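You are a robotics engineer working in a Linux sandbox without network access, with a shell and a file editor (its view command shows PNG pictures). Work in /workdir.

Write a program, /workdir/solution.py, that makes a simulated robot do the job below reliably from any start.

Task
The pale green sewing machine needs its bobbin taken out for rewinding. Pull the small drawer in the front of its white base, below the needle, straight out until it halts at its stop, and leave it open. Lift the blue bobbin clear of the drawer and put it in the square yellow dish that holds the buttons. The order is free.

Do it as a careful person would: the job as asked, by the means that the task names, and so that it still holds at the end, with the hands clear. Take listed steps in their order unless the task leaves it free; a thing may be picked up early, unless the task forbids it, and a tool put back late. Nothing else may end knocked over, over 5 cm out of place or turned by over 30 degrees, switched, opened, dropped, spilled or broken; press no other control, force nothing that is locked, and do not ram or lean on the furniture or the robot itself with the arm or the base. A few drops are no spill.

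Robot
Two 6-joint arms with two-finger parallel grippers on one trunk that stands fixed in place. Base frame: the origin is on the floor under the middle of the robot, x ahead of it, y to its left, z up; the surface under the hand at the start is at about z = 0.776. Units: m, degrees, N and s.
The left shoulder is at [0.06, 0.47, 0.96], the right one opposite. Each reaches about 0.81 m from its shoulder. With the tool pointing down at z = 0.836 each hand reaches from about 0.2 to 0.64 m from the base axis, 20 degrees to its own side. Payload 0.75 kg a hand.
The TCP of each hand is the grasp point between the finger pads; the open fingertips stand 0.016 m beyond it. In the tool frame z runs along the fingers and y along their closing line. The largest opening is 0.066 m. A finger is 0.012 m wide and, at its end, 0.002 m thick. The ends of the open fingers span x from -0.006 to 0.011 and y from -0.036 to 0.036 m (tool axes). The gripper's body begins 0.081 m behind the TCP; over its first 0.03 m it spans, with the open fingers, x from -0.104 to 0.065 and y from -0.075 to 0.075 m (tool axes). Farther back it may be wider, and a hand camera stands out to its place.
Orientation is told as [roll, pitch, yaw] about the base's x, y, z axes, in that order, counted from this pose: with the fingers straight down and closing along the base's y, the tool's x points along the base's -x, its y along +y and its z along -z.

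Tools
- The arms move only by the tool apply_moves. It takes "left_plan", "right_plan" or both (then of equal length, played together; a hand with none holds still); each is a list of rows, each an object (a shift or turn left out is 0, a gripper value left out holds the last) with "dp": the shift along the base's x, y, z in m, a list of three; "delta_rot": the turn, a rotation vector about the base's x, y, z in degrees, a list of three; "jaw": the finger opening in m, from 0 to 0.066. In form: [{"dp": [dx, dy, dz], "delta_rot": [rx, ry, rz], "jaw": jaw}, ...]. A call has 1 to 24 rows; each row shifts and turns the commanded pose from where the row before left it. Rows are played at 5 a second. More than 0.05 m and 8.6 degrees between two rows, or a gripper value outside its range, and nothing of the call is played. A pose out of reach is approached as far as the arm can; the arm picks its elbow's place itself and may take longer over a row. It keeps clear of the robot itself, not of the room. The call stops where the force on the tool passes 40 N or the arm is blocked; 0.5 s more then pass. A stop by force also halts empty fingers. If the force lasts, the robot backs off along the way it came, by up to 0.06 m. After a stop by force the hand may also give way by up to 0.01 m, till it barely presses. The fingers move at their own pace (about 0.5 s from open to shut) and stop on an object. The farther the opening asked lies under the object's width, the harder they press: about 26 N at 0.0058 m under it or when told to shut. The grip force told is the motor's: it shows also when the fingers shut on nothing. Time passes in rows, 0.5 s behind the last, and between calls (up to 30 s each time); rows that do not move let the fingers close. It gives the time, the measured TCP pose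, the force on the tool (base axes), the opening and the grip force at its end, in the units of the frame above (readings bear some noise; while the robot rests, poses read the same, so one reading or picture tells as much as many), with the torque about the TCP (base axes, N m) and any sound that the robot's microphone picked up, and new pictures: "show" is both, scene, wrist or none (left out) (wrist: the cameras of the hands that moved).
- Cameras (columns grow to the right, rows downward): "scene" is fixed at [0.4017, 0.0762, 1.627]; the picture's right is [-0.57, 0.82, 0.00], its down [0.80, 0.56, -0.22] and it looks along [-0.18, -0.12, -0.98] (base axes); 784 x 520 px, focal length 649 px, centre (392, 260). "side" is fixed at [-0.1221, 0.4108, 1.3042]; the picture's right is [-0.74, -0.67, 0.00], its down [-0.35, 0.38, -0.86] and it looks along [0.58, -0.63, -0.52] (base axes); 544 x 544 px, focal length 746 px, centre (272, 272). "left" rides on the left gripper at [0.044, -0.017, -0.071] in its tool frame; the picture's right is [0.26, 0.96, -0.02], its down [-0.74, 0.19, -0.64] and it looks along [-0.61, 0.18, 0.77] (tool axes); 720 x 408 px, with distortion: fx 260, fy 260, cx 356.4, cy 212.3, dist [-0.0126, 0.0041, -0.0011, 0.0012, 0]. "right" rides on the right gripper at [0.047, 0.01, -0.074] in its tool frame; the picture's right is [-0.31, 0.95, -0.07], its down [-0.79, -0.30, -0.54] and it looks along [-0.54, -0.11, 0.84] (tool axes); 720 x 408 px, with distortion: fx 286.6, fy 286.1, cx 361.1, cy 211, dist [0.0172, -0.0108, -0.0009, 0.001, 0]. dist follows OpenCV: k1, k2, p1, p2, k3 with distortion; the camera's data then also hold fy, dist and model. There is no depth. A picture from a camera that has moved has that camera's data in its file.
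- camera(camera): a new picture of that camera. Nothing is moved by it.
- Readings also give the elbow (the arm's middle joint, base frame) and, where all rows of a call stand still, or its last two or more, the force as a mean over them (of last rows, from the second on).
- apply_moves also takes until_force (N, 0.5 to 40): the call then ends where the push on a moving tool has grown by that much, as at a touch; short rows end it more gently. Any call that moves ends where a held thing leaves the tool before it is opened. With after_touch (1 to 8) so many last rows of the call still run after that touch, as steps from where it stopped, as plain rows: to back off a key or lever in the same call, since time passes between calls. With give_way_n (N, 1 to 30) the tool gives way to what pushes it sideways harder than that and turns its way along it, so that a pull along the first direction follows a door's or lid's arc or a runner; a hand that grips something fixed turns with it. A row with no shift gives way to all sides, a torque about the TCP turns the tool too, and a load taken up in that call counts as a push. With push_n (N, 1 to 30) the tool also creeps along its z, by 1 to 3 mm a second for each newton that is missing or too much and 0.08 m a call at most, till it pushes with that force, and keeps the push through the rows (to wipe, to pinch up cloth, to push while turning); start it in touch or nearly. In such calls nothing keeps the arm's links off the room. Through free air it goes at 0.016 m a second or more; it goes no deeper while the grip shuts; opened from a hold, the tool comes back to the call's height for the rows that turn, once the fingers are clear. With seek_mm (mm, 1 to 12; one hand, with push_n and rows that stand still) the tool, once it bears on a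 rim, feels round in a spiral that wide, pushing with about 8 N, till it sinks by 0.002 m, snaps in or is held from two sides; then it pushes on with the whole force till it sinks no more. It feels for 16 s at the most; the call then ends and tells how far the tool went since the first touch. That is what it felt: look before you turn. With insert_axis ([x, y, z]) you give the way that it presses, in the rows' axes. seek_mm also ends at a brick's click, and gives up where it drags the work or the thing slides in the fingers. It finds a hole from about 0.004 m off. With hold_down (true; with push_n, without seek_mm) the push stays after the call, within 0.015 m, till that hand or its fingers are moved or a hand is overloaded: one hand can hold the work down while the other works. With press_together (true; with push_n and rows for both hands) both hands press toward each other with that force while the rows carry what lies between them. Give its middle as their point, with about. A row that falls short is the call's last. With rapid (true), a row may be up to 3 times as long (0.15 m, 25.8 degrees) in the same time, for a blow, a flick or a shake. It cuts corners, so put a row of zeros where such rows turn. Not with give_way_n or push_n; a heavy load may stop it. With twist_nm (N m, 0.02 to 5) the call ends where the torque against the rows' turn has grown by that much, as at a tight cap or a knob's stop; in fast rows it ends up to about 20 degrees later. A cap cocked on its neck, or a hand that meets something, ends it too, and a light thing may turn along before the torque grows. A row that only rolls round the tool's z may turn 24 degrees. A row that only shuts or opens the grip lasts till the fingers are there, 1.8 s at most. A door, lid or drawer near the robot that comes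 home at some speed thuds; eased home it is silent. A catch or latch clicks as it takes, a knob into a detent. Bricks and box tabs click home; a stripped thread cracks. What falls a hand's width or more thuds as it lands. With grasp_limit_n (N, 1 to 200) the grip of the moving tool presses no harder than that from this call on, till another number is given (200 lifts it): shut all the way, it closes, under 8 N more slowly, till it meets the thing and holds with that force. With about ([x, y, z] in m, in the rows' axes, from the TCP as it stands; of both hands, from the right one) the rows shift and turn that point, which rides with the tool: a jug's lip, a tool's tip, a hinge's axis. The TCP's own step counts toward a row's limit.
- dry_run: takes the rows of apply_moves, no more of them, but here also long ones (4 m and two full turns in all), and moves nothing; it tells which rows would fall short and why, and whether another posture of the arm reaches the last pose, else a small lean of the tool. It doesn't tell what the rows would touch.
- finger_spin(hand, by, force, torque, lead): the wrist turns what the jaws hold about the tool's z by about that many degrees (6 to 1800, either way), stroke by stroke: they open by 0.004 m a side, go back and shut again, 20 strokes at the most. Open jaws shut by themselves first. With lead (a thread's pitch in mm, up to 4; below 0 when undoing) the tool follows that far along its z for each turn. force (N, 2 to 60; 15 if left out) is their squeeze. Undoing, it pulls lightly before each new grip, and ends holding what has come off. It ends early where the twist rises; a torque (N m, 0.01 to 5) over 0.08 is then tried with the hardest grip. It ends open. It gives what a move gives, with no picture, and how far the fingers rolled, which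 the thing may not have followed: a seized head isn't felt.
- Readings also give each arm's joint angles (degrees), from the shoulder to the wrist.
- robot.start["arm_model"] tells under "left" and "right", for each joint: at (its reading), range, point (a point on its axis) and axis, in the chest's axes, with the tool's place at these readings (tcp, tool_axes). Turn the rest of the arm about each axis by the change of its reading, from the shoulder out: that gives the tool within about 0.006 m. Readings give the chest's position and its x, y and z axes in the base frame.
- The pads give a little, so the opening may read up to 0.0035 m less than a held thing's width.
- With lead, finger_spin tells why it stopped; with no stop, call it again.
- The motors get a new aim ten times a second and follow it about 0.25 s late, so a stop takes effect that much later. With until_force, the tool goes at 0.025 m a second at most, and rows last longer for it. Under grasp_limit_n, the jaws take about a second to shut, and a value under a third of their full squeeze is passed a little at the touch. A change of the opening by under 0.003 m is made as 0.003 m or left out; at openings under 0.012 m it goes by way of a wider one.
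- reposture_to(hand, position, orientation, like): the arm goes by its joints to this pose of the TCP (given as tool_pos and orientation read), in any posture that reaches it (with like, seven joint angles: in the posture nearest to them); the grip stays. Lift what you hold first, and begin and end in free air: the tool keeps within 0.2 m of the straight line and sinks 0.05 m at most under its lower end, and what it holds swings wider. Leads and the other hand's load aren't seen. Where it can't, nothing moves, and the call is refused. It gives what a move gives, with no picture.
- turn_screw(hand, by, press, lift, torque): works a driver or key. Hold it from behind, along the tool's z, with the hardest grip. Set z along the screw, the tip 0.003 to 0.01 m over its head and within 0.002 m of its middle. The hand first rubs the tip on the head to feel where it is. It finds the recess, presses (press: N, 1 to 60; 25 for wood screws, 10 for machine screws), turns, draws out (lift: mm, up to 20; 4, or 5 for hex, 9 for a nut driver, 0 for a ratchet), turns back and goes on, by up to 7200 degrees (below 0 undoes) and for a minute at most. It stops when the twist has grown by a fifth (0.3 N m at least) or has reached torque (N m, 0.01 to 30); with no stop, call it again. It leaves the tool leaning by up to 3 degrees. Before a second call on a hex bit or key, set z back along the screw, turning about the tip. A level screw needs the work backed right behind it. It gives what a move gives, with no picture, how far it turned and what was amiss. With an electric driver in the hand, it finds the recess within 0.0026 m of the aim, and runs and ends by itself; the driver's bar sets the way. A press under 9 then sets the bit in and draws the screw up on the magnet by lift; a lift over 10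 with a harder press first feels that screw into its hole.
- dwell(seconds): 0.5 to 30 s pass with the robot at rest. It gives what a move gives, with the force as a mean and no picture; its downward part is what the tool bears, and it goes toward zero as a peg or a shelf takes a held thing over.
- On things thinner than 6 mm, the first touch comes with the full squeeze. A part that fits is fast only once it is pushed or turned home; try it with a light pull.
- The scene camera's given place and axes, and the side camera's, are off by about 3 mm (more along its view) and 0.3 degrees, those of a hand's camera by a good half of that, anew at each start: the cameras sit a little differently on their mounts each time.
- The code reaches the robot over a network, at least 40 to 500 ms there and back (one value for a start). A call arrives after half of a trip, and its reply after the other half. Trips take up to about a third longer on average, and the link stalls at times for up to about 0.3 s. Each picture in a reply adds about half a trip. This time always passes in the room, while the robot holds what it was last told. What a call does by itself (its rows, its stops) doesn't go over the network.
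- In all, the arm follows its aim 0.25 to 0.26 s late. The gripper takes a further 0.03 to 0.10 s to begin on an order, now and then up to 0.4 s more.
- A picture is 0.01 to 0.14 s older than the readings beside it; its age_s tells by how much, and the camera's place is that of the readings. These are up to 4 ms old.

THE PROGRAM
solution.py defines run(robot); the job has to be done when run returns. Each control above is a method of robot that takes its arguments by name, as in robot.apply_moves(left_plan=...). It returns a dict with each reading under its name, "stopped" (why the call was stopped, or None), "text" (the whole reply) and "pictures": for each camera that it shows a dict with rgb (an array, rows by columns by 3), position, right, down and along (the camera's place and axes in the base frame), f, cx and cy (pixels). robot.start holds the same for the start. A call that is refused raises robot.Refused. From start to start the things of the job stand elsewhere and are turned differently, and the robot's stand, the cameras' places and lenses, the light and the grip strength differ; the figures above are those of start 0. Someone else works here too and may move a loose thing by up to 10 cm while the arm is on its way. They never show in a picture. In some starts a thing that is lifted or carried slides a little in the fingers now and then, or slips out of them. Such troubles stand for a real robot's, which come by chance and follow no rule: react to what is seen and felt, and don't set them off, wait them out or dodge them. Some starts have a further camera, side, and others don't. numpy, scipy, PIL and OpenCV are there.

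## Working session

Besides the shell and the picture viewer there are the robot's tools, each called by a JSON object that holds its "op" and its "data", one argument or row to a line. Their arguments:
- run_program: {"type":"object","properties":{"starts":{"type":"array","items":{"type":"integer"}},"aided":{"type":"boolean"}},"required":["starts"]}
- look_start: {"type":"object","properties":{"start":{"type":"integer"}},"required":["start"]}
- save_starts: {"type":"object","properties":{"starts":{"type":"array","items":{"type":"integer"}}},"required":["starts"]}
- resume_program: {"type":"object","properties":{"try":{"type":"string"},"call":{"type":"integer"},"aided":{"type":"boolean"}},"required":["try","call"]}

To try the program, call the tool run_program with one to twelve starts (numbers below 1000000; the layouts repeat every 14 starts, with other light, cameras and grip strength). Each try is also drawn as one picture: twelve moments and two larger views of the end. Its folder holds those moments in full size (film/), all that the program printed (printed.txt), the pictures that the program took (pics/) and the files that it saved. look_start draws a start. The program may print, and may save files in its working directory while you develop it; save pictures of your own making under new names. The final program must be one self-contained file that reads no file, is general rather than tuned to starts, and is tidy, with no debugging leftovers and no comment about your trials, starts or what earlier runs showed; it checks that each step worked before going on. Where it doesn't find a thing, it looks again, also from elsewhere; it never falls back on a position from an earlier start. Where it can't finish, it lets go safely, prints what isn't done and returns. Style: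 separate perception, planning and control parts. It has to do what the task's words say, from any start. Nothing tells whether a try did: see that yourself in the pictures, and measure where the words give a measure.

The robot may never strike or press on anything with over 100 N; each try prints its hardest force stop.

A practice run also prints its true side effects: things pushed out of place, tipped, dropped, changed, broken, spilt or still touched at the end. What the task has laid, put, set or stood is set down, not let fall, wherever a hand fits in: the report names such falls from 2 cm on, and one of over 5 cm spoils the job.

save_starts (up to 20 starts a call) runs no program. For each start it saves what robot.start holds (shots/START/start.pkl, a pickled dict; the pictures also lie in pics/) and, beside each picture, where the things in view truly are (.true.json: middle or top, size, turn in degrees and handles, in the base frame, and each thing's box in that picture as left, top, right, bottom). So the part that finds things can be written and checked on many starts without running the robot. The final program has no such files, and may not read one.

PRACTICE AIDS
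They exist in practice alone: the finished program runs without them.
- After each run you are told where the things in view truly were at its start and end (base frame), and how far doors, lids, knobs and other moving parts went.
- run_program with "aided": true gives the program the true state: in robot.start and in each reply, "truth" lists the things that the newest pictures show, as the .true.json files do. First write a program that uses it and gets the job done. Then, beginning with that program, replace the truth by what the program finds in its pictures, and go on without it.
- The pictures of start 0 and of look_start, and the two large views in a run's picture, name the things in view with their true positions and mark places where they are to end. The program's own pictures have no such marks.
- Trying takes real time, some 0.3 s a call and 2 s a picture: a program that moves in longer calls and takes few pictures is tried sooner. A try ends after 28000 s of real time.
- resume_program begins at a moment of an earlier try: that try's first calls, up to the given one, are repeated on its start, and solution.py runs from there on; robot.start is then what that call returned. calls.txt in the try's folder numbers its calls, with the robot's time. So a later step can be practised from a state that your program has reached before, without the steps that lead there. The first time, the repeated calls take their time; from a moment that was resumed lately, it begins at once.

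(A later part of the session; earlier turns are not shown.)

```bash
cd /workdir && cat dev/src/70_arm.py
```

```text
# --------------------------------------------------------------------------------------
# Control
# --------------------------------------------------------------------------------------

class Arm:
    """Drives one arm by its motor readings, making up for the friction in its joints."""

    # How far each joint's command must lead it to turn it down (row 0) or up (row 1), how
    # much that may differ, and how it grows with the lever on which the arm's weight hangs.
    LEAD = np.radians([[-0.2, -0.7, -0.6, -0.2, -0.25, -0.2], [0.2, 0.3, 0.1, 0.2, 0.15, 0.2]])
    LEAD_SPREAD = np.radians([0.15, 0.7, 0.5, 0.25, 0.3, 0.25])
    LEAD_PER_LEVER = np.radians([[0, -5.2, 0, 0, 0, 0], [0, -1.8, 0, 0, 0, 0]])

    def __init__(self, robot, name):
        self.robot, self.name = robot, name
        self.kinematics = Kinematics(robot.start, name)
        self.learnt = np.zeros((2, 6))
        self.note(robot.start)
        self.command = self.tool

    def note(self, reply):
        angles = Rotation.from_euler("xyz", reply[self.name + "_orientation"], degrees=True)
        self.tool = pose(reply[self.name + "_tool_pos"], angles.as_matrix() @ POINTING_DOWN)
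        self.joints = self.joints_for(self.tool)
        self.jaw = reply[self.name + "_gripper_width"]

    def joints_for(self, tool):
        return self.kinematics.solve(tool[None])[0][0]

    def hulls(self):
        """Corner points of convex shapes that cover the arm and its hand, in the base frame."""
        cube = grid(*[[-1, 1]] * 3)
        shoulder, elbow, wrist = (place + cube * size for place, size in
                                  zip(self.kinematics.skeleton(self.joints), mm(60, 50, 35)))
        blocks = [grid(*block.T) for block in HAND_BLOCKS] + hand_hulls(self.jaw)
        return [np.vstack([shoulder, elbow]), np.vstack([elbow, wrist])] + [
            apply(self.tool, (block[:, None] + cube * 6 * MM).reshape(-1, 3)) for block in blocks]

    def _call(self, control, **arguments):
        try:
            reply = control(**arguments)
        except self.robot.Refused as refusal:
            raise Trouble(f"a move was refused: {refusal}") from None
        self.note(reply)
        if reply["stopped"]:
            self.command = self.tool
            raise Stopped(reply["stopped"])

    def reposture(self, tool):
        """Goes by the joints to a pose, which is then exactly the robot's commanded one."""
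        angles = Rotation.from_matrix(tool[:3, :3] @ POINTING_DOWN).as_euler("xyz", degrees=True)
        self._call(self.robot.reposture_to, hand=self.name, position=tool[:3, 3].tolist(),
                   orientation=angles.tolist(),
                   like=np.insert(np.degrees(self.joints_for(tool)), 2, 0).tolist())
        self.command = tool

    def send(self, commands, jaw=None, **options):
        """Plays commanded tool poses, one a row."""
        for first in range(0, len(commands), 24):
            batch = commands[first:first + 24]
            steps = [difference(to, start) for start, to in zip([self.command] + batch, batch)]
            grip = {} if jaw is None else {"jaw": float(np.clip(jaw, 0, JAW_OPEN))}
            rows = [{"dp": step[:3].tolist(), "delta_rot": np.degrees(step[3:]).tolist(), **grip}
                    for step in steps]
            self._call(self.robot.apply_moves, **{self.name + "_plan": rows}, **options)
            self.command = batch[-1]

    def leads(self, joints):
        shoulder, elbow, wrist = self.kinematics.skeleton(joints)
        lever = np.linalg.norm(((elbow + wrist) / 2 - shoulder)[:2])
        return np.sort(self.LEAD + self.learnt + lever * self.LEAD_PER_LEVER, 0)

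    def follow(self, path, jaw=None, free=True):
        """Goes along joint angles, one set a row. In free air it learns the joints' friction."""
        start = self.joints
        lead = self.joints_for(self.command) - start
        path = np.vstack([start, path] + [path[-1]] * TAIL)
        commands = []
        for row, joints in enumerate(path):
            row = min(row, len(path) - 1 - TAIL)
            ahead = path[min(row + 2, len(path) - 1)] - path[max(row - 2, 0)]
            down, up = self.leads(joints)
            share = ramp(np.abs(ahead), 0.01 * DEG, 0.08 * DEG) * (FIRST if row == 0 else EASE)
            lead = np.clip(lead + share * (np.where(ahead > 0, up, down) - lead), down, up)
            commands.append(self.kinematics.forward(joints + lead))
        for k in range(DITHER):
            commands += [self.kinematics.forward(joints + lead + np.sign(down + up - 2 * lead) * np.radians([0, .25, 0, 0, 0, 0])), commands[-1]]
        self.send(commands + commands[-1:], jaw)
        off = self.kinematics.forward(path[-1])[:3, 3] - self.tool[:3, 3]
        if free and np.linalg.norm(off) < 8 * MM:
            lag = self.joints_for(self.command) - self.joints
            slid = (self.joints - start) * np.sign(ahead) > 0.2 * DEG
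            stuck = (path[-1] - self.joints) * np.sign(ahead) > 0.08 * DEG
            telling = np.array([ahead < -0.08 * DEG, ahead > 0.08 * DEG]) & (slid | stuck)
            self.learnt = np.clip(self.learnt + telling * RATE * (lag - self.leads(self.joints)),
                                  -self.LEAD_SPREAD, self.LEAD_SPREAD)

    def urge(self, offset, rows=2):
        """Shifts the command alone, which presses the harder the less the hand can follow."""
        self.send([shifted(self.command, offset * min(row / (rows - 1), 1))
                   for row in range(1, rows + 1)])

    def slacken(self):
        """Stops pushing: brings each joint's command to the middle of its friction."""
        self.send([self.kinematics.forward(self.joints + self.leads(self.joints).mean(0))])

    def open_by(self, more):
        self.send([self.command] * 3, self.jaw + more)

    def shut(self, force=200):
        """Shuts the fingers, with at most that force; gives the width of what they hold."""
        self.send([self.command] * 4, 0.0, grasp_limit_n=force)
        return self.jaw


class Hand:
    """One hand, steered in the machine frame with the help of its camera."""

    def __init__(self, arm, mount, scene):
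        self.arm, self.mount, self.scene = arm, mount, scene
        self.bearing = Bearing(arm.kinematics, scene.frame)
        self.planner = Planner(arm.kinematics, self.bearing, mount, scene)
        self.last_fix = None
        self.load = None

    @property
    def tool(self):
        return self.bearing.true(self.arm.tool)

    @property
    def place(self):
        return apply(self.tool, PAD)

    @property
    def tip_height(self):
        return apply(self.tool, finger_ends(self.arm.jaw))[:, 2].min()

    def picture(self):
        view = View(take_picture(self.arm.robot, self.arm.name), self.tool @ self.mount)
        for hull in hand_hulls(self.arm.jaw):
            view.mask_out(hull, self.mount)
        if self.load:
            view.mask_out(self.load.middle + grid(*[mm(-11, 11)] * 3), self.mount)
        return view

    def take_bearings(self, view, drawer_moved=False):
        """Learns the hand's true pose and the drawer's extension, if the view shows the drawer."""
        shift, twist = 15 * MM, 4 * DEG
        if self.last_fix is not None:
            step = difference(self.tool, self.last_fix)
            doubt = min(0.2 + 2 * np.linalg.norm(step[:3]) + 0.3 * np.linalg.norm(step[3:]), 0.8)
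            shift, twist = doubt * shift, doubt * twist
        if drawer_moved:
            extension = register(view, np.linspace(0, DRAWER_TRAVEL, 7), (shift, twist, 4 * MM))
        else:
            extension = register(view, [self.scene.extension], (shift, twist, 1 * MM))
        if extension is None:
            return False
        self.scene.extension = max(extension, 0.0)
        self.bearing.fix(view.frame @ inverse(self.mount), self.arm.tool)
        self.last_fix = self.tool
        return True

    def miss(self, goal):
        """How far the finger pads are from where the goal pose has them."""
        return self.place - apply(goal, PAD)

    def go(self, goal, pace=6 * MM, jaw=None, free=True):
        """Moves straight to a pose, by at most about pace a row, easing in at the end."""
        kinematics = self.arm.kinematics
        ends, stretch = kinematics.solve(self.bearing.read(goal[None]))
        if stretch[0] > 0.995 or not kinematics.within_limits(ends[0], DEG):
            raise Trouble("a pose is out of reach")
        rows = 2 + int(max(np.linalg.norm(self.miss(goal)) / pace,
                           np.linalg.norm(ends[0] - self.arm.joints) / (3.5 * DEG)))
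        tools = self.planner.line(self.tool, goal, np.sin(np.arange(1, rows + 1) / rows * np.pi / 2))
        self.arm.follow(kinematics.solve(self.bearing.read(tools))[0], jaw, free)
        if free and np.linalg.norm(self.miss(goal)) > 14 * MM:
            raise Trouble("the hand was held up")

    def settle(self, goal, tolerance=1.2 * MM):
        """Goes to a pose in free air and corrects until it is reached."""
        for _ in range(4):
            if np.linalg.norm(self.miss(goal) * [1, 1, 0.5]) < tolerance:
                return
            self.go(goal)

    def travel(self, goal, jaw=None):
        """Moves between places in free air, around whatever is in the way; low, if loaded."""
        if goal is None:
            raise Trouble("no clear pose is in reach")
        if self.load:
            jaw, extra = None, self.load.middle + grid(*[mm(-7, 7)] * 3)
        else:
            extra = finger_cloud(jaw or self.arm.jaw)
        corners = self.planner.route(self.tool, goal, np.vstack([finger_cloud(self.arm.jaw), extra]),
                                     climb_cost=8 if self.load else 0)
        if corners is None:
            raise Trouble("no clear way was found")
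        for corner in corners:
            self.go(corner, (10 if self.load else 15) * MM, jaw)

    def rise(self, height):
        """Lifts the hand straight up until its fingertips are that high above the table."""
        if self.tip_height < height - 2 * MM:
            self.go(raised(self.tool, height - self.tip_height), free=False)

    def feel_along(self, step, expected, most):
        """Urges the hand on, step by step, until it halts; True if it did.

        Well short of the expected pose it takes a firmer halt.
        """
        halts = 0
        for _ in range(most):
            before = self.tool
            self.arm.urge(step)
            halts = halts + 1 if self.miss(before) @ step < 0.35 * step @ step else 0
            if halts >= (2 if self.miss(expected) @ step > -2.5 * step @ step else 5):
                return True
        return False

    def touch_down(self, expected):
        """Lowers the hand until it, or its load, rests on something near the expected pose."""
        self.go(raised(expected, 7 * MM), 4 * MM, free=False)
        if not self.feel_along(-UP * 2.5 * MM, expected, 16):
            raise Trouble("nothing was felt under the hand")
        self.arm.slacken()


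def take_picture(robot, camera):
    return robot.camera(camera=camera)["pictures"][camera]
```

```bash
cd /workdir && cat dev/src/80_job.py
```

```text
# --------------------------------------------------------------------------------------
# The job
# --------------------------------------------------------------------------------------

CLEAR_HEIGHT = 65 * MM
CARRY_HEIGHT = 40 * MM
PINCH_FORCE = 7
INTO_DRAWER = Sighting(grid(mm(-42, -25, -8), mm(-14, 14), mm(27)), 155 * MM, 25 * DEG)


def onto_table(place, distance):
    return Sighting(place * [1, 1, 0] + UP * 8 * MM + circle(4) * 10 * MM, distance, 42 * DEG)


class Crew:
    """Both hands and the fixed cameras: which hand works, and what is found by looking."""

    def __init__(self, robot):
        self.robot = robot
        pictures = robot.start["pictures"]
        self.fixed_cameras = [name for name in ("scene", "side") if name in pictures]
        self.arms = [Arm(robot, name) for name in ("left", "right")]
        self.mounts = [calibrate_mount(pictures[arm.name], arm.tool, arm.jaw) for arm in self.arms]
        self.machine = locate_machine([View(pictures[name], camera_pose(pictures[name]))
                                       for name in self.fixed_cameras])
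        self.scene, self.hands, self.hand = None, [], None

    def park(self, arm, room=0.2):
        """Draws a hand back and swings it aside, out of the way of cameras and other hand."""
        side = np.sign(arm.kinematics.shoulder[1])
        edge = 0.25 if self.machine is None else side * (self.machine[1, 3] + BASE[int(side > 0), 1])
        place = np.array([0.29, side * np.clip(edge + room, 0.14, 0.8), 1.05])
        back = np.array([min(place[0] - arm.tool[0, 3], 0), 0, max(1.0 - arm.tool[2, 3], 0)])
        arm.urge(back, rows=3 + int(np.linalg.norm(back) / (20 * MM)))
        arm.reposture(pose(place, POINTING_DOWN))

    def dismiss(self):
        if self.hand:
            self.hand.rise(CLEAR_HEIGHT)
            self.park(self.hand.arm)
            self.hand = None

    def employ(self, hand):
        """Makes this the working hand; if it can see the drawer, it takes its bearings there."""
        if hand is not self.hand:
            self.dismiss()
            self.hand = hand
            front = Sighting(grid(mm(-30) - self.scene.extension, mm(-20, 20), mm(30)), 0.19, 25 * DEG)
            if hand.planner.viewpoint(hand.tool, front) is not None:
                self.look_at_drawer(front)

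    def fixed_views(self, frame):
        """New pictures from the fixed cameras, posed in a frame, with the arms left out."""
        views = []
        for name in self.fixed_cameras:
            picture = take_picture(self.robot, name)
            views.append(View(picture, inverse(frame) @ camera_pose(picture)))
            for hull in (hull for arm in self.arms for hull in arm.hulls()):
                views[-1].mask_out(hull, camera_pose(picture))
        return views

    def survey(self):
        """Moves the arms aside and finds the machine, if need be with the hands' cameras."""
        self.dismiss()
        for room in (0.2, 0.4, 0.0):
            for arm in self.arms:
                self.park(arm, room)
            self.machine = locate_machine(self.fixed_views(np.eye(4)))
            for arm in self.arms:
                if self.machine is None:
                    picture = take_picture(self.robot, arm.name)
                    self.machine = locate_machine([View(picture, camera_pose(picture))])
            if self.machine is not None:
                self.scene = Scene(self.machine)
                self.hands = [Hand(*parts, self.scene) for parts in zip(self.arms, self.mounts)]
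                return
        raise Trouble("the sewing machine was not found")

    def look(self, sighting, earlier=()):
        """The view of a hand that can have this sighting, if possible the working one; or None."""
        busy = self.hand and self.hand.load
        for hand in [self.hand] if busy else sorted(self.hands, key=lambda h: h is not self.hand):
            if hand.planner.viewpoint(hand.tool, sighting) is not None:
                self.employ(hand)
                hand.travel(hand.planner.viewpoint(hand.tool, sighting, earlier), JAW_OPEN)
                return hand.picture()
        return None

    def look_at_drawer(self, sighting, earlier=()):
        """A view in which the hand has found the drawer."""
        eyes = list(earlier)
        for _ in range(3):
            view = self.look(sighting, eyes)
            if view is None:
                break
            if self.hand.take_bearings(view, drawer_moved=True):
                return view
            self.hand.last_fix = None
            eyes.append(view.eye)
        self.scene = None
        raise Trouble("the drawer is not where it was expected")

    def look_at_table(self, place, distance, earlier=()):
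        """A view of a place on the table, or None; notes the dish if that shows in it."""
        view = self.look(onto_table(place, distance), earlier)
        if view:
            self.hand.take_bearings(view)
            self.scene.dish = find_dish(view, self.scene.dish) or self.scene.dish
        return view

    def sweep(self, start):
        """Views of the table before and beside the machine, beginning near a place."""
        places = np.vstack([grid(mm(-70), mm(-520, -380, -240, -100, 100, 260), [0]),
                            grid(mm(90), mm(-460, 200), [0])])
        for place in sorted(places, key=lambda place: np.linalg.norm(place - start)):
            view = self.look_at_table(place, 0.2)
            if view:
                yield view

    def find_dish(self):
        self.scene.dish = surest(map(find_dish, self.fixed_views(self.scene.frame)))
        views = self.sweep(self.hand.place if self.hand else mm(0, -200, 0))
        while self.scene.dish is None:
            if next(views, None) is None:
                raise Trouble("the dish was not found")

    def bobbin_in_tray(self):
        eyes = []
        for _ in range(3):
            view = self.look_at_drawer(INTO_DRAWER, eyes)
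            bobbin = find_bobbin_near(view, self.scene, mm(-24, 0, 0), 24 * MM, needs_thread=False)
            if bobbin and bobbin.certainty > 0.55 - 0.06 * len(eyes):
                return bobbin
            eyes.append(view.eye)
        return None

    def bobbin_in_dish(self):
        eyes = []
        for _ in range(3):
            view = self.look_at_table(self.scene.dish.middle, 0.16, eyes)
            if view is None:
                break
            bobbin = find_bobbin_near(view, self.scene, self.scene.dish.middle, 60 * MM, False)
            if bobbin and bobbin.certainty > 0.45 and self.scene.in_dish(bobbin.middle):
                return bobbin
            eyes.append(view.eye)
        return None

    def bobbin_among(self, views):
        """The first suspect in these views that a closer look shows to be the bobbin, or None."""
        cleared = []
        for view in filter(None, views):
            for suspect in suspect_bobbins(view, self.scene)[:3]:
                if all(np.linalg.norm(suspect.middle - place) > 25 * MM for place in cleared):
                    cleared.append(suspect.middle)
                    closer = self.look_at_table(suspect.middle, 0.15, [view.eye])
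                    bobbin = closer and find_bobbin_near(closer, self.scene, suspect.middle, 30 * MM)
                    if bobbin:
                        return bobbin
        return None

    def find_bobbin(self, last_place):
        """Looks for the bobbin where it was last, in the drawer, in the dish and then all over."""
        def nearby():
            return self.bobbin_among([self.look_at_table(last_place, 0.18)])

        def from_afar():
            return self.bobbin_among(self.fixed_views(self.scene.frame))

        def all_over():
            return self.bobbin_among(self.sweep(last_place))

        likeliest = (self.bobbin_in_tray if self.scene.in_tray(last_place) else
                     self.bobbin_in_dish if self.scene.in_dish(last_place) else nearby)
        for search in dict.fromkeys([likeliest, nearby, from_afar, self.bobbin_in_dish,
                                     self.bobbin_in_tray, all_over]):
            bobbin = search()
            if bobbin:
                return bobbin
        raise Trouble("the bobbin was not found")


class Job:
    """The steps of the task, each checked and, where it went wrong, taken again."""

    MOST_STEPS = 60
    MOST_SETBACKS = 14

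    def __init__(self, robot):
        self.crew = Crew(robot)
        self.stop = None
        self.pulls = []
        self.bobbin_place = drawn(TRAY_INSIDE, DRAWER_TRAVEL).mean(0)
        self.drags = 0
        self.bobbin_placed = self.finished = False

    def perform(self):
        setbacks = 0
        for _ in range(self.MOST_STEPS):
            try:
                self.next_step()()
            except Trouble as trouble:
                print(f"Setback: {trouble}")
                setbacks += 1
                self.attempt(self.recover)
            if self.finished or setbacks >= self.MOST_SETBACKS:
                break

    def next_step(self):
        crew = self.crew
        if crew.scene is None:
            return self.survey
        if self.stop is None:
            return self.open_drawer
        if crew.scene.dish is None:
            return crew.find_dish
        if crew.hand and crew.hand.load:
            return self.deliver_bobbin
        return self.finish if self.bobbin_placed else self.fetch_bobbin

    @staticmethod
    def attempt(step):
        try:
            step()
        except Trouble as trouble:
            print(f"Setback: {trouble}")

    def recover(self):
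        """Stops pushing and, unless the bobbin is still held, lets go and backs away."""
        hand = self.crew.hand
        if hand is None:
            return
        hand.arm.slacken()
        if hand.load and hand.arm.jaw < BOBBIN_HEIGHT - 4 * MM:
            hand.load, self.bobbin_place = None, hand.place
        if not hand.load:
            hand.arm.open_by(7 * MM)
        hand.rise(CARRY_HEIGHT if hand.load else CLEAR_HEIGHT)
        hand.arm.reposture(hand.arm.tool)

    def wind_up(self):
        """Sets down what is still held, takes the hand away and tells what isn't done."""
        hand = self.crew.hand
        if hand and hand.load:
            self.attempt(lambda: hand.feel_along(-UP * 3 * MM, hand.tool, 50))
            self.attempt(self.let_go)
        self.attempt(self.crew.dismiss)
        if self.stop is None:
            print("Not done: the drawer is not open to its stop.")
        if not self.bobbin_placed:
            print("Not done: the bobbin is not in the dish.")
        if self.finished:
            print("Done: the drawer is open to its stop and the bobbin lies in the dish.")

    def survey(self):
        crew = self.crew
        crew.survey()
        crew.scene.dish = surest(map(find_dish, crew.fixed_views(crew.scene.frame)))
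        crew.scene.extension = self.pulls[-1] if self.pulls else 0.0

    def check_drawer(self):
        if self.crew.scene.extension < self.stop - 1.5 * MM:
            self.stop, self.pulls = None, []
            raise Trouble("the drawer has slid back from its stop")

    def finish(self):
        self.crew.look_at_drawer(INTO_DRAWER)
        self.check_drawer()
        self.finished = True

    # ---- the drawer

    def drawer_hand(self):
        """The hand best placed for the handle and, after it, for the bobbin."""
        scene = self.crew.scene
        opened = Scene(scene.frame, DRAWER_TRAVEL, scene.dish)
        typical = Bobbin(drawn(TRAY_INSIDE, DRAWER_TRAVEL).mean(0) * [1, 1, 0] + UP * 21 * MM, UP)

        def merit(hand):
            planner = Planner(hand.arm.kinematics, hand.bearing, hand.mount, opened)
            return (max(hand.planner.handle_grip(False).merit, hand.planner.handle_grip(True).merit - 20)
                    + max(planner.bobbin_grip(typical, hand.tool).merit, -30))

        return max(self.crew.hands, key=merit)

    def open_drawer(self):
        crew = self.crew
        crew.employ(self.drawer_hand())
        hand = crew.hand
        short_pulls = sum(reached < DRAWER_TRAVEL - 4 * MM for reached in self.pulls)
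        grips = [hand.planner.handle_grip(by_its_bar=(short_pulls + n) % 2) for n in (0, 1)]
        grip = next((grip for grip in grips if grip.tool is not None), None)
        if grip is None:
            raise Trouble("the handle is out of reach")
        self.take_handle(grip)
        self.pulls.append(crew.scene.extension)
        halted = self.pull_handle()
        crew.look_at_drawer(INTO_DRAWER)
        reached = self.pulls[-1] = crew.scene.extension
        again = sum(abs(reached - other) < 1.5 * MM for other in self.pulls) > 1
        if reached < DRAWER_TRAVEL - (10 * MM if halted and again else 1.5 * MM if halted else 0.7 * MM):
            raise Trouble("the drawer is short of its stop")
        self.stop = min(reached, DRAWER_TRAVEL)

    def take_handle(self, grip):
        hand = self.crew.hand
        hand.travel(shifted(grip.tool, mm(-20, 0, 45)), grip.jaw)
        for offset in (mm(-8, 0, 18), mm(0, 0, 0)):
            if not hand.take_bearings(hand.picture()):
                self.crew.look_at_drawer(INTO_DRAWER)
                raise Trouble("the handle was lost from sight")
            hand.settle(shifted(grip.tool, offset))
        if abs(hand.arm.shut() - grip.width + MM) > 3.5 * MM:
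            raise Trouble("the fingers missed the handle")

    def pull_handle(self):
        """Pulls the drawer out and lets go of it; True if it was felt to halt."""
        hand, scene = self.crew.hand, self.crew.scene
        stop = shifted(hand.tool, OUTWARD * (DRAWER_TRAVEL - scene.extension))
        if hand.miss(stop)[0] > 6 * MM:
            hand.go(shifted(stop, -OUTWARD * 4 * MM), 5 * MM, free=False)
        halted = hand.feel_along(OUTWARD * 2 * MM, stop, 20)
        scene.extension = DRAWER_TRAVEL - max(hand.miss(stop)[0], 0)
        hand.arm.slacken()
        hand.arm.open_by(12 * MM)
        hand.go(shifted(hand.tool, mm(-6, 0, 25)), free=False)
        hand.rise(CLEAR_HEIGHT)
        return halted

    # ---- the bobbin

    def fetch_bobbin(self):
        crew = self.crew
        bobbin = crew.find_bobbin(self.bobbin_place)
        self.bobbin_place = bobbin.middle
        self.bobbin_placed = crew.scene.in_dish(bobbin.middle)
        if self.bobbin_placed:
            return
        if crew.scene.in_tray(bobbin.middle):
            self.check_drawer()
        crew.employ(max(crew.hands, key=lambda hand: 2 * (hand is crew.hand)
                        + hand.planner.bobbin_grip(bobbin, hand.tool).merit))
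        grip = crew.hand.planner.bobbin_grip(bobbin, crew.hand.tool)
        if grip.tool is None:
            raise Trouble("the bobbin is out of reach")
        self.enclose(grip, bobbin)
        self.pick_up(grip, bobbin)

    def aim(self, grip, bobbin):
        """Moves the grip and the bobbin to where the hand now sees the latter."""
        hand, scene = self.crew.hand, self.crew.scene
        in_tray = scene.in_tray(bobbin.middle)
        view = hand.picture()
        steady = hand.take_bearings(view) and in_tray
        seen = find_bobbin_near(view, scene, bobbin.middle, (8 if steady else 20) * MM,
                                needs_thread=False, leeway=(2 if steady else 8) * MM)
        if seen and seen.upright == bobbin.upright:
            shift = (seen.middle - bobbin.middle) * (ramp(seen.certainty, 0.25, 0.55) if steady else 1)
            grip.tool, bobbin.middle = shifted(grip.tool, shift), bobbin.middle + shift
            return True
        return steady

    def enclose(self, grip, bobbin):
        """Lowers the open fingers to both sides of the bobbin, aiming anew on the way."""
        hand = self.crew.hand
        hand.travel(raised(grip.tool, 45 * MM), grip.jaw)
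        aimed = []
        for height in mm(24, 12, 11):
            aimed.append(self.aim(grip, bobbin))
            if aimed[-2:] == [False, False]:
                raise Trouble("the bobbin was lost from sight")
            hand.settle(raised(grip.tool, height), 0.9 * MM)
        if self.crew.scene.in_tray(bobbin.middle):
            hand.go(grip.tool, 3 * MM, free=False)
            return
        hand.touch_down(grip.tool)
        hand.bearing.fix(raised(hand.tool, -hand.miss(grip.tool)[2]), hand.arm.tool)
        if self.aim(grip, bobbin) and np.linalg.norm(hand.miss(grip.tool)[:2]) > 2 * MM:
            hand.settle(raised(grip.tool, 5 * MM))
            hand.go(grip.tool, 3 * MM, free=False)

    def pick_up(self, grip, bobbin):
        """Lifts the enclosed bobbin; if only its top can be held, draws it to a better place."""
        hand, scene = self.crew.hand, self.crew.scene
        hand.picture()
        if not -3.5 * MM < hand.arm.shut(PINCH_FORCE) - grip.width < 2 * MM:
            raise Trouble("the fingers missed the bobbin")
        shallow = bite(hand.tool[None], bobbin, grip.width)[0] < 5.5 * MM
        if shallow and scene.in_tray(bobbin.middle) and self.drags < 2:
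            self.drags += 1
            self.tug(hand.planner.seat(grip, bobbin) + UP * MM)
            self.let_go()
            return
        self.drags = 0
        hand.arm.shut()
        load = Bobbin(apply(inverse(hand.tool), bobbin.middle) * [1, 0, 1],
                      bobbin.axis @ hand.tool[:3, :3])
        clear_of_base = OUTWARD * max(BOBBIN_RADIUS + 6 * MM - box_distance(bobbin.middle, BASE), 0)
        lifted = shifted(hand.tool, clear_of_base + UP * (CARRY_HEIGHT - scene.floor(bobbin.middle)))
        self.tug(clear_of_base + UP * 14 * MM)
        hand.load = load
        hand.go(lifted, 4 * MM)

    def tug(self, shift):
        """Moves the gripped bobbin a short way, unless it won't come along."""
        hand = self.crew.hand
        start, length = hand.tool, np.linalg.norm(shift)
        for share in np.linspace(0, 1, 2 + int(np.linalg.norm(shift[:2]) / (8 * MM)))[1:]:
            goal = shifted(start, share * shift)
            hand.go(goal, 4 * MM, free=False)
            if hand.miss(goal) @ shift / length < -5 * MM - 3 * MM * shift[2] / length:
                raise Trouble("the fingers hold something that is stuck")

    def let_go(self):
        hand = self.crew.hand
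        hand.arm.slacken()
        hand.load, self.bobbin_place = None, hand.place
        hand.arm.open_by(7 * MM)
        hand.rise(CLEAR_HEIGHT - 15 * MM)

    def carry_over(self, places):
        """Brings the bobbin over the first of the places in reach; gives the pose to set it down."""
        hand = self.crew.hand
        for place in places:
            release = hand.planner.release_pose(hand.tool, hand.load, place)
            if release is not None:
                hand.travel(raised(release, CARRY_HEIGHT - place[2]))
                if hand.arm.jaw < BOBBIN_HEIGHT - 4 * MM:
                    raise Trouble("the bobbin is no longer held")
                return release
        return None

    def deliver_bobbin(self):
        """Sets the bobbin into the dish, or where the other hand can take it on from."""
        hand, scene = self.crew.hand, self.crew.scene
        spot = scene.dish.free_spot
        release = self.carry_over([spot])
        if release is None:
            release = self.carry_over(hand.planner.stopovers())
            if release is None:
                raise Trouble("there is nowhere to set the bobbin down")
        else:
            scene.dish = find_dish(hand.picture(), scene.dish)
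            if scene.dish is None or np.linalg.norm(scene.dish.free_spot - spot) > 20 * MM:
                return
            release = shifted(release, 0.6 * (scene.dish.free_spot - spot) * [1, 1, 0])
            hand.go(raised(release, 25 * MM))
        hand.touch_down(release)
        self.let_go()


def run(robot):
    job = Job(robot)
    try:
        job.perform()
    finally:
        job.wind_up()
```

```bash
cd /workdir && cat dev/src/40_bobbin.py dev/src/50_kin.py
```

```text
# --------------------------------------------------------------------------------------
# Perception: the scene as a whole, and the bobbin in it
# --------------------------------------------------------------------------------------

@dataclass
class Scene:
    """What is known of the workplace; frame is the machine's in the robot's base frame."""
    frame: np.ndarray
    extension: float = 0.0
    dish: Dish = None

    def in_tray(self, points):
        low, high = drawn(TRAY, self.extension)[:, :2]
        return ((points[..., :2] > low) & (points[..., :2] < np.minimum(high, [0, 1]))).all(-1)

    def in_dish(self, points):
        return self.dish.holds(points) if self.dish else np.zeros(points.shape[:-1], bool)

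    def floor(self, points):
        """The height of what a thing at these places rests on."""
        return np.select([self.in_tray(points), self.in_dish(points)],
                         [TRAY_INSIDE[0, 2], DISH_FLOOR], 0.0)

    def drawer(self):
        """The boxes that make up the drawer's front and walls."""
        return [drawn(box, self.extension) for box in [PLATE] + walls(TRAY, TRAY_INSIDE)]

    def screens(self):
        """The boxes that block a view."""
        return MACHINE + self.drawer()

    def wall_distance(self, points):
        """How far the points are from the drawer's walls."""
        return np.min([box_distance(points, box) for box in self.drawer()], 0)

    def relief(self, points):
        """The height of whatever stands at these places."""
        solids = [(points, box) for box in [BASE, drawn(HANDLE, self.extension)] + self.drawer()]
        if self.dish:
            local = apply(inverse(self.dish.frame), points)
            solids += [(local, box) for box in self.dish.walls()]
        return np.max([self.floor(points)] + [
            box[1, 2] * (box_distance(places[..., :2], box[:, :2]) < 0) for places, box in solids], 0)


@dataclass
class Bobbin:
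    middle: np.ndarray
    axis: np.ndarray
    certainty: float = 0.0

    @property
    def upright(self):
        return self.axis[2] > 0.5


def masked_mean(values, mask):
    """Means over the last axis, which fade where the mask leaves less than half of it."""
    return (values * mask).mean(-1) / np.maximum(mask.mean(-1), 0.5)


def bobbin_likeness(view, scene, middles, axes, needs_thread):
    """How much each placing looks like a bobbin: a bored grey flange beside blue thread."""
    sight = unit(view.eye - middles)
    facing = (sight * axes).sum(1)
    axes = axes * np.where(facing < 0, -1, 1)[:, None]
    sideways = unit(np.cross(axes, sight))
    frames = np.stack([np.cross(sideways, axes), sideways, axes], 1)
    pixels_per_metre = view.focal[0] / np.linalg.norm(view.eye - middles, axis=1)

    def read(local):
        points = middles[:, None] + local @ frames
        colours, shown = view.colours(points)
        return colours, shown & ~hidden(view.eye, points, scene.screens())

    face = UP * BOBBIN_HEIGHT / 2
    bore, bore_shown = read(circle(5) * 1.3 * MM + face)
    collar, collar_shown = read(circle(8) * 4.2 * MM + face)
    flange, flange_shown = read(circle(12) * 7.8 * MM + face)
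    ring = circle(16)[[-3, -2, -1, 0, 1, 2, 3]] * 9.2 * MM
    thread, thread_shown = read(np.vstack([ring + face * share for share in (-0.6, 0, 0.5)]))
    beside, beside_shown = read(np.vstack([circle(12) * 13 * MM + face * 1.5, ring * 1.3 - face * 1.7,
                                           circle(4)[[1, 3]] * 13 * MM]))

    depth = lightness(collar) - lightness(bore).mean(1, keepdims=True)
    depth = np.where(collar_shown, depth, 2).min(1) * bore_shown.all(1) * (collar_shown.mean(1) > 0.6)
    grey = masked_mean(ramp(np.abs(warmth(flange)), 0.5, 0.3), flange_shown)
    blue = masked_mean(ramp(blueness(thread), 0.15, 0.5), thread_shown)
    stray = masked_mean(ramp(blueness(beside), 0.25, 0.5), beside_shown)
    face_width = np.abs(facing) * pixels_per_metre * 2 * BOBBIN_RADIUS
    face_weight = np.where(needs_thread & ~scene.in_dish(middles), ramp(face_width, 3, 14), 1)
    thread_width = np.sqrt(1 - facing ** 2 + 1e-9) * pixels_per_metre * BOBBIN_HEIGHT
    thread_weight = 1.0 if needs_thread else 0.6 * ramp(thread_width, 4, 12)
    bored = grey * (0.15 + 0.85 * np.tanh(np.maximum(depth, 0) / 0.3))
    return (1 - face_weight * (1 - bored)) * (1 - thread_weight * (1 - blue)) - 1.5 * stray


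def centred_on_bore(view, bobbin):
    """The standing bobbin, moved to the middle of the dark spot on its flange."""
    offsets = grid(*[np.arange(-4.5, 4.6, 0.5) * MM] * 2, [BOBBIN_HEIGHT / 2])
    radius = np.linalg.norm(offsets[:, :2], axis=1)
    offsets, collar = offsets[radius < 4.6 * MM], radius[radius < 4.6 * MM] > 3.8 * MM
    middle = bobbin.middle
    for _ in range(3):
        light = lightness(view.colours(middle + offsets)[0])
        weight = np.maximum(0.6 * np.median(light[collar]) + 0.4 * light.min() - light, 1e-9)
        middle = middle + np.average(offsets, 0, weight) * [1, 1, 0]
    return Bobbin(middle, UP, bobbin.certainty)


def find_bobbin_near(view, scene, place, radius, needs_thread=True, leeway=2 * MM):
    """The likeliest bobbin, standing or lying, within the radius of a place, or None."""
    def best(centre, offsets, axes):
        middles = np.repeat(centre * [1, 1, 0] + grid(offsets, offsets, [0]), len(axes), 0)
        axes = np.tile(axes, (len(offsets) ** 2, 1))
        middles[:, 2] = scene.floor(middles) + np.where(axes[:, 2], BOBBIN_HEIGHT / 2, BOBBIN_RADIUS)
        likeness = bobbin_likeness(view, scene, middles, axes, needs_thread or not axes[0, 2])
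        cramped = np.where(axes[:, 2], BOBBIN_RADIUS, BOBBIN_HEIGHT / 2) - scene.wall_distance(middles)
        likeness -= ramp(cramped, leeway, leeway + 3 * MM)
        return Bobbin(middles[likeness.argmax()], axes[likeness.argmax()], likeness.max())

    fine = np.arange(-1.5, 1.6, 0.25) * MM
    standing = best(place, np.arange(-radius, radius, 1.2 * MM), UP[None])
    standing = centred_on_bore(view, best(standing.middle, fine, UP[None]))
    lying = best(place, np.arange(-radius, radius, 2.5 * MM), circle(16)[:8])
    lying = best(lying.middle, fine[::2], [turn(UP * a * DEG) @ lying.axis for a in range(-15, 16, 5)])
    found = standing if standing.certainty > 0.85 * lying.certainty else lying
    return found if found.certainty > 0.35 else None


def suspect_bobbins(view, scene):
    """What may be the bobbin among the blue patches of its size in the view, likeliest first."""
    unshown = np.pad(view.free[1:-1, 1:-1], 1) < 0.99
    _, _, stats, centres = cv2.connectedComponentsWithStats(
        np.uint8((blueness(view.rgb) > 0.35) | unshown))
    places = view.on_level(centres[1:], BOBBIN_HEIGHT / 2)
    sizes = np.sqrt(stats[1:, cv2.CC_STAT_AREA]) * np.linalg.norm(view.eye - places, axis=1)
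    found = [find_bobbin_near(view, scene, place, 14 * MM)
             for place, size in zip(places, sizes / view.focal[0])
             if 4 * MM < size < 24 * MM and box_distance(place[:2], WORK_AREA) < 0]
    return sorted(filter(None, found), key=lambda bobbin: -bobbin.certainty)


# --------------------------------------------------------------------------------------
# Planning
# --------------------------------------------------------------------------------------

class Kinematics:
    """One arm in the base frame: waist, shoulder, elbow and a wrist of three crossing axes."""

    JOINTS = [0, 1, 3, 4, 5, 6]

    def __init__(self, start, hand):
        model = start["arm_model"][hand]
        chest = pose(start["chest position"], np.array(start["chest axes"], float).T)
        self.home = np.radians(model["at"])[self.JOINTS]
        self.limits = np.radians(model["range"])[self.JOINTS]
        self.pivots = apply(chest, np.array(model["point"])[self.JOINTS])
        self.axes = unit(np.array(model["axis"])[self.JOINTS] @ chest[:3, :3].T)
        axes = Rotation.from_matrix(np.array(model["tool_axes"]).T).as_matrix()
        self.tool = chest @ pose(model["tcp"], axes)
        self.shoulder, elbow, self.wrist = self.pivots[[1, 2, 4]]
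        self.upper, self.lower = (np.linalg.norm(elbow - end) for end in (self.shoulder, self.wrist))
        self.wrist_in_tool = apply(inverse(self.tool), self.wrist)

    def links(self, joints):
        """How each link has moved from its home pose."""
        moves = [np.eye(4)]
        for axis, pivot, angle in zip(self.axes, self.pivots, joints - self.home):
            rotation = turn(axis * angle)
            moves.append(moves[-1] @ pose(pivot - rotation @ pivot, rotation))
        return moves[1:]

    def forward(self, joints):
        return self.links(joints)[-1] @ self.tool

    def skeleton(self, joints):
        """Where shoulder, elbow and wrist are."""
        links = self.links(joints)
        return np.array([apply(links[i], self.pivots[i]) for i in (1, 2, 4)])

    def _triangle(self, wrist):
        """Heading, rise of the upper arm, angle inside the elbow, and share of the full reach."""
        arm = wrist - self.shoulder
        stretch = np.linalg.norm(arm, axis=-1) / (self.upper + self.lower)
        length = np.clip(stretch, 0.1, 0.9999) * (self.upper + self.lower)
        rise = np.arctan2(arm[..., 2], np.hypot(arm[..., 0], arm[..., 1])) + np.arccos(
            (self.upper ** 2 + length ** 2 - self.lower ** 2) / (2 * self.upper * length))
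        bend = np.arccos((self.upper ** 2 + self.lower ** 2 - length ** 2)
                         / (2 * self.upper * self.lower))
        return np.stack([np.arctan2(arm[..., 1], arm[..., 0]), rise, bend], -1), stretch

    def solve(self, tools):
        """Joint angles for an array of tool poses, and the share of the full reach they take."""
        rotations = tools[:, :3, :3]
        angles, stretch = self._triangle(tools[:, :3, 3] + rotations @ self.wrist_in_tool)
        raising = np.cross(self.wrist - self.shoulder, UP)
        signs = np.sign([self.axes[0] @ UP, self.axes[1] @ raising, self.axes[2] @ raising])
        change = (angles - self._triangle(self.wrist)[0]) * signs
        waist, shoulder, elbow = (Rotation.from_rotvec(change[:, i:i + 1] * self.axes[i])
                                  for i in range(3))
        roll, bend, spin = self.axes[3:]
        bent = turn(bend * self.home[4])
        basis = np.array([roll, bend, np.cross(roll, bend)])
        rest = (waist * shoulder * elbow).inv().as_matrix() @ rotations @ self.tool[:3, :3].T @ bent
        wrist = Rotation.from_matrix(basis @ rest @ basis.T).as_euler("XYX")
        wrist = wrist * [1, 1, np.sign(spin @ bent @ roll)] + self.home[3:] * [1, 0, 1]
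        return np.c_[self.home[:3] + change, (wrist + np.pi) % (2 * np.pi) - np.pi], stretch

    def within_limits(self, joints, margin):
        return ((joints > self.limits[:, 0] + margin) & (joints < self.limits[:, 1] - margin)).all(-1)


class Bearing:
    """Relates a hand's pose as its motors read it to its true pose in the machine frame."""

    def __init__(self, kinematics, machine):
        self.machine = machine
        self.wrist = pose(kinematics.wrist_in_tool)
        self.error = np.zeros(6)

    def true(self, read):
        return inverse(self.machine) @ nudged(read @ self.wrist, self.error) @ inverse(self.wrist)

    def read(self, true):
        """The readings that belong to one true pose or an array of them."""
        wrists = self.machine @ true @ self.wrist
        wrists[..., :3, 3] -= self.error[:3]
        wrists[..., :3, :3] = turn(-self.error[3:]) @ wrists[..., :3, :3]
        return wrists @ inverse(self.wrist)

    def fix(self, true, read):
        self.error = difference(self.machine @ true @ self.wrist, read @ self.wrist)


def attitudes(headings, pitches, rolls):
    """Tool rotations for all combinations of the angles, given in degrees, and the angles.

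    At zero the fingers point down and close along y. A positive pitch swings them about
    their closing line, away from the camera; a roll tips the closing line itself.
    """
    angles = grid(headings, pitches, rolls).astype(float)
    rotations = Rotation.from_euler("ZXY", angles[:, [0, 2, 1]] * [1, 1, -1], degrees=True)
    return rotations.as_matrix() @ POINTING_DOWN, angles.T


def placed(rotations, tool_point, place):
    """Tool poses with these rotations that bring a point of the tool to a place."""
    tools = np.tile(np.eye(4), (len(rotations), 1, 1))
    tools[:, :3, :3] = rotations
    tools[:, :3, 3] = place - rotations @ tool_point
    return tools


def raised(tools, height):
    return pose(UP * height) @ tools


def carried(tools, cloud):
    """Where a cloud of tool points lies for each of the tool poses."""
    return cloud @ tools[:, :3, :3].transpose(0, 2, 1) + tools[:, None, :3, 3]


def turn_angles(tools, tool):
    """How far each of the poses is turned against another."""
    trace = np.einsum("nij,ij->n", tools[:, :3, :3], tool[:3, :3])
    return np.arccos(np.clip((trace - 1) / 2, -1, 1))


def finger_ends(jaw):
    return np.vstack([finger_points(side, jaw, 0, *grid([0, 1], [0, 1]).T) for side in (-1, 1)])


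def finger_cloud(jaw):
    rim = np.array([(0, 0), (1, 0), (0, 0.5), (1, 0.5), (0, 1), (0.33, 1), (0.67, 1), (1, 1)])
    back = np.r_[np.arange(0, 15, 1.5), np.arange(15, 50, 2.5), 55, 62][:, None] * MM
    return np.vstack([points.reshape(-1, 3) for side in (-1, 1) for points in
                      (finger_points(side, jaw, back, *rim.T), finger_knuckle(side, jaw))])


def body_cloud(mount):
    blocks = HAND_BLOCKS + [mount[:3, 3] + mm((-8, -12, -22), (22, 12, 8))]
    clouds = [grid(*(np.linspace(low, high, int((high - low) / 0.026) + 2) for low, high in block.T))
              for block in blocks]
    return np.vstack([cloud[box_distance(cloud, block) > -1e-6]
                      for cloud, block in zip(clouds, blocks)])


def gap_to(boxes, tools, cloud):
    """For each tool pose, the least distance (up to 3 cm) from the tool's cloud to the boxes."""
    points = carried(tools, cloud).astype(np.float32)
    gap = np.full(len(tools), 30 * MM)
    low, high = points.min(1), points.max(1)
    for box in boxes:
        near = np.maximum(box[0] - high, low - box[1]).max(1) < gap
        if near.any():
            gap[near] = np.minimum(gap[near], box_distance(points[near], np.float32(box)).min(1))
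    return gap
```

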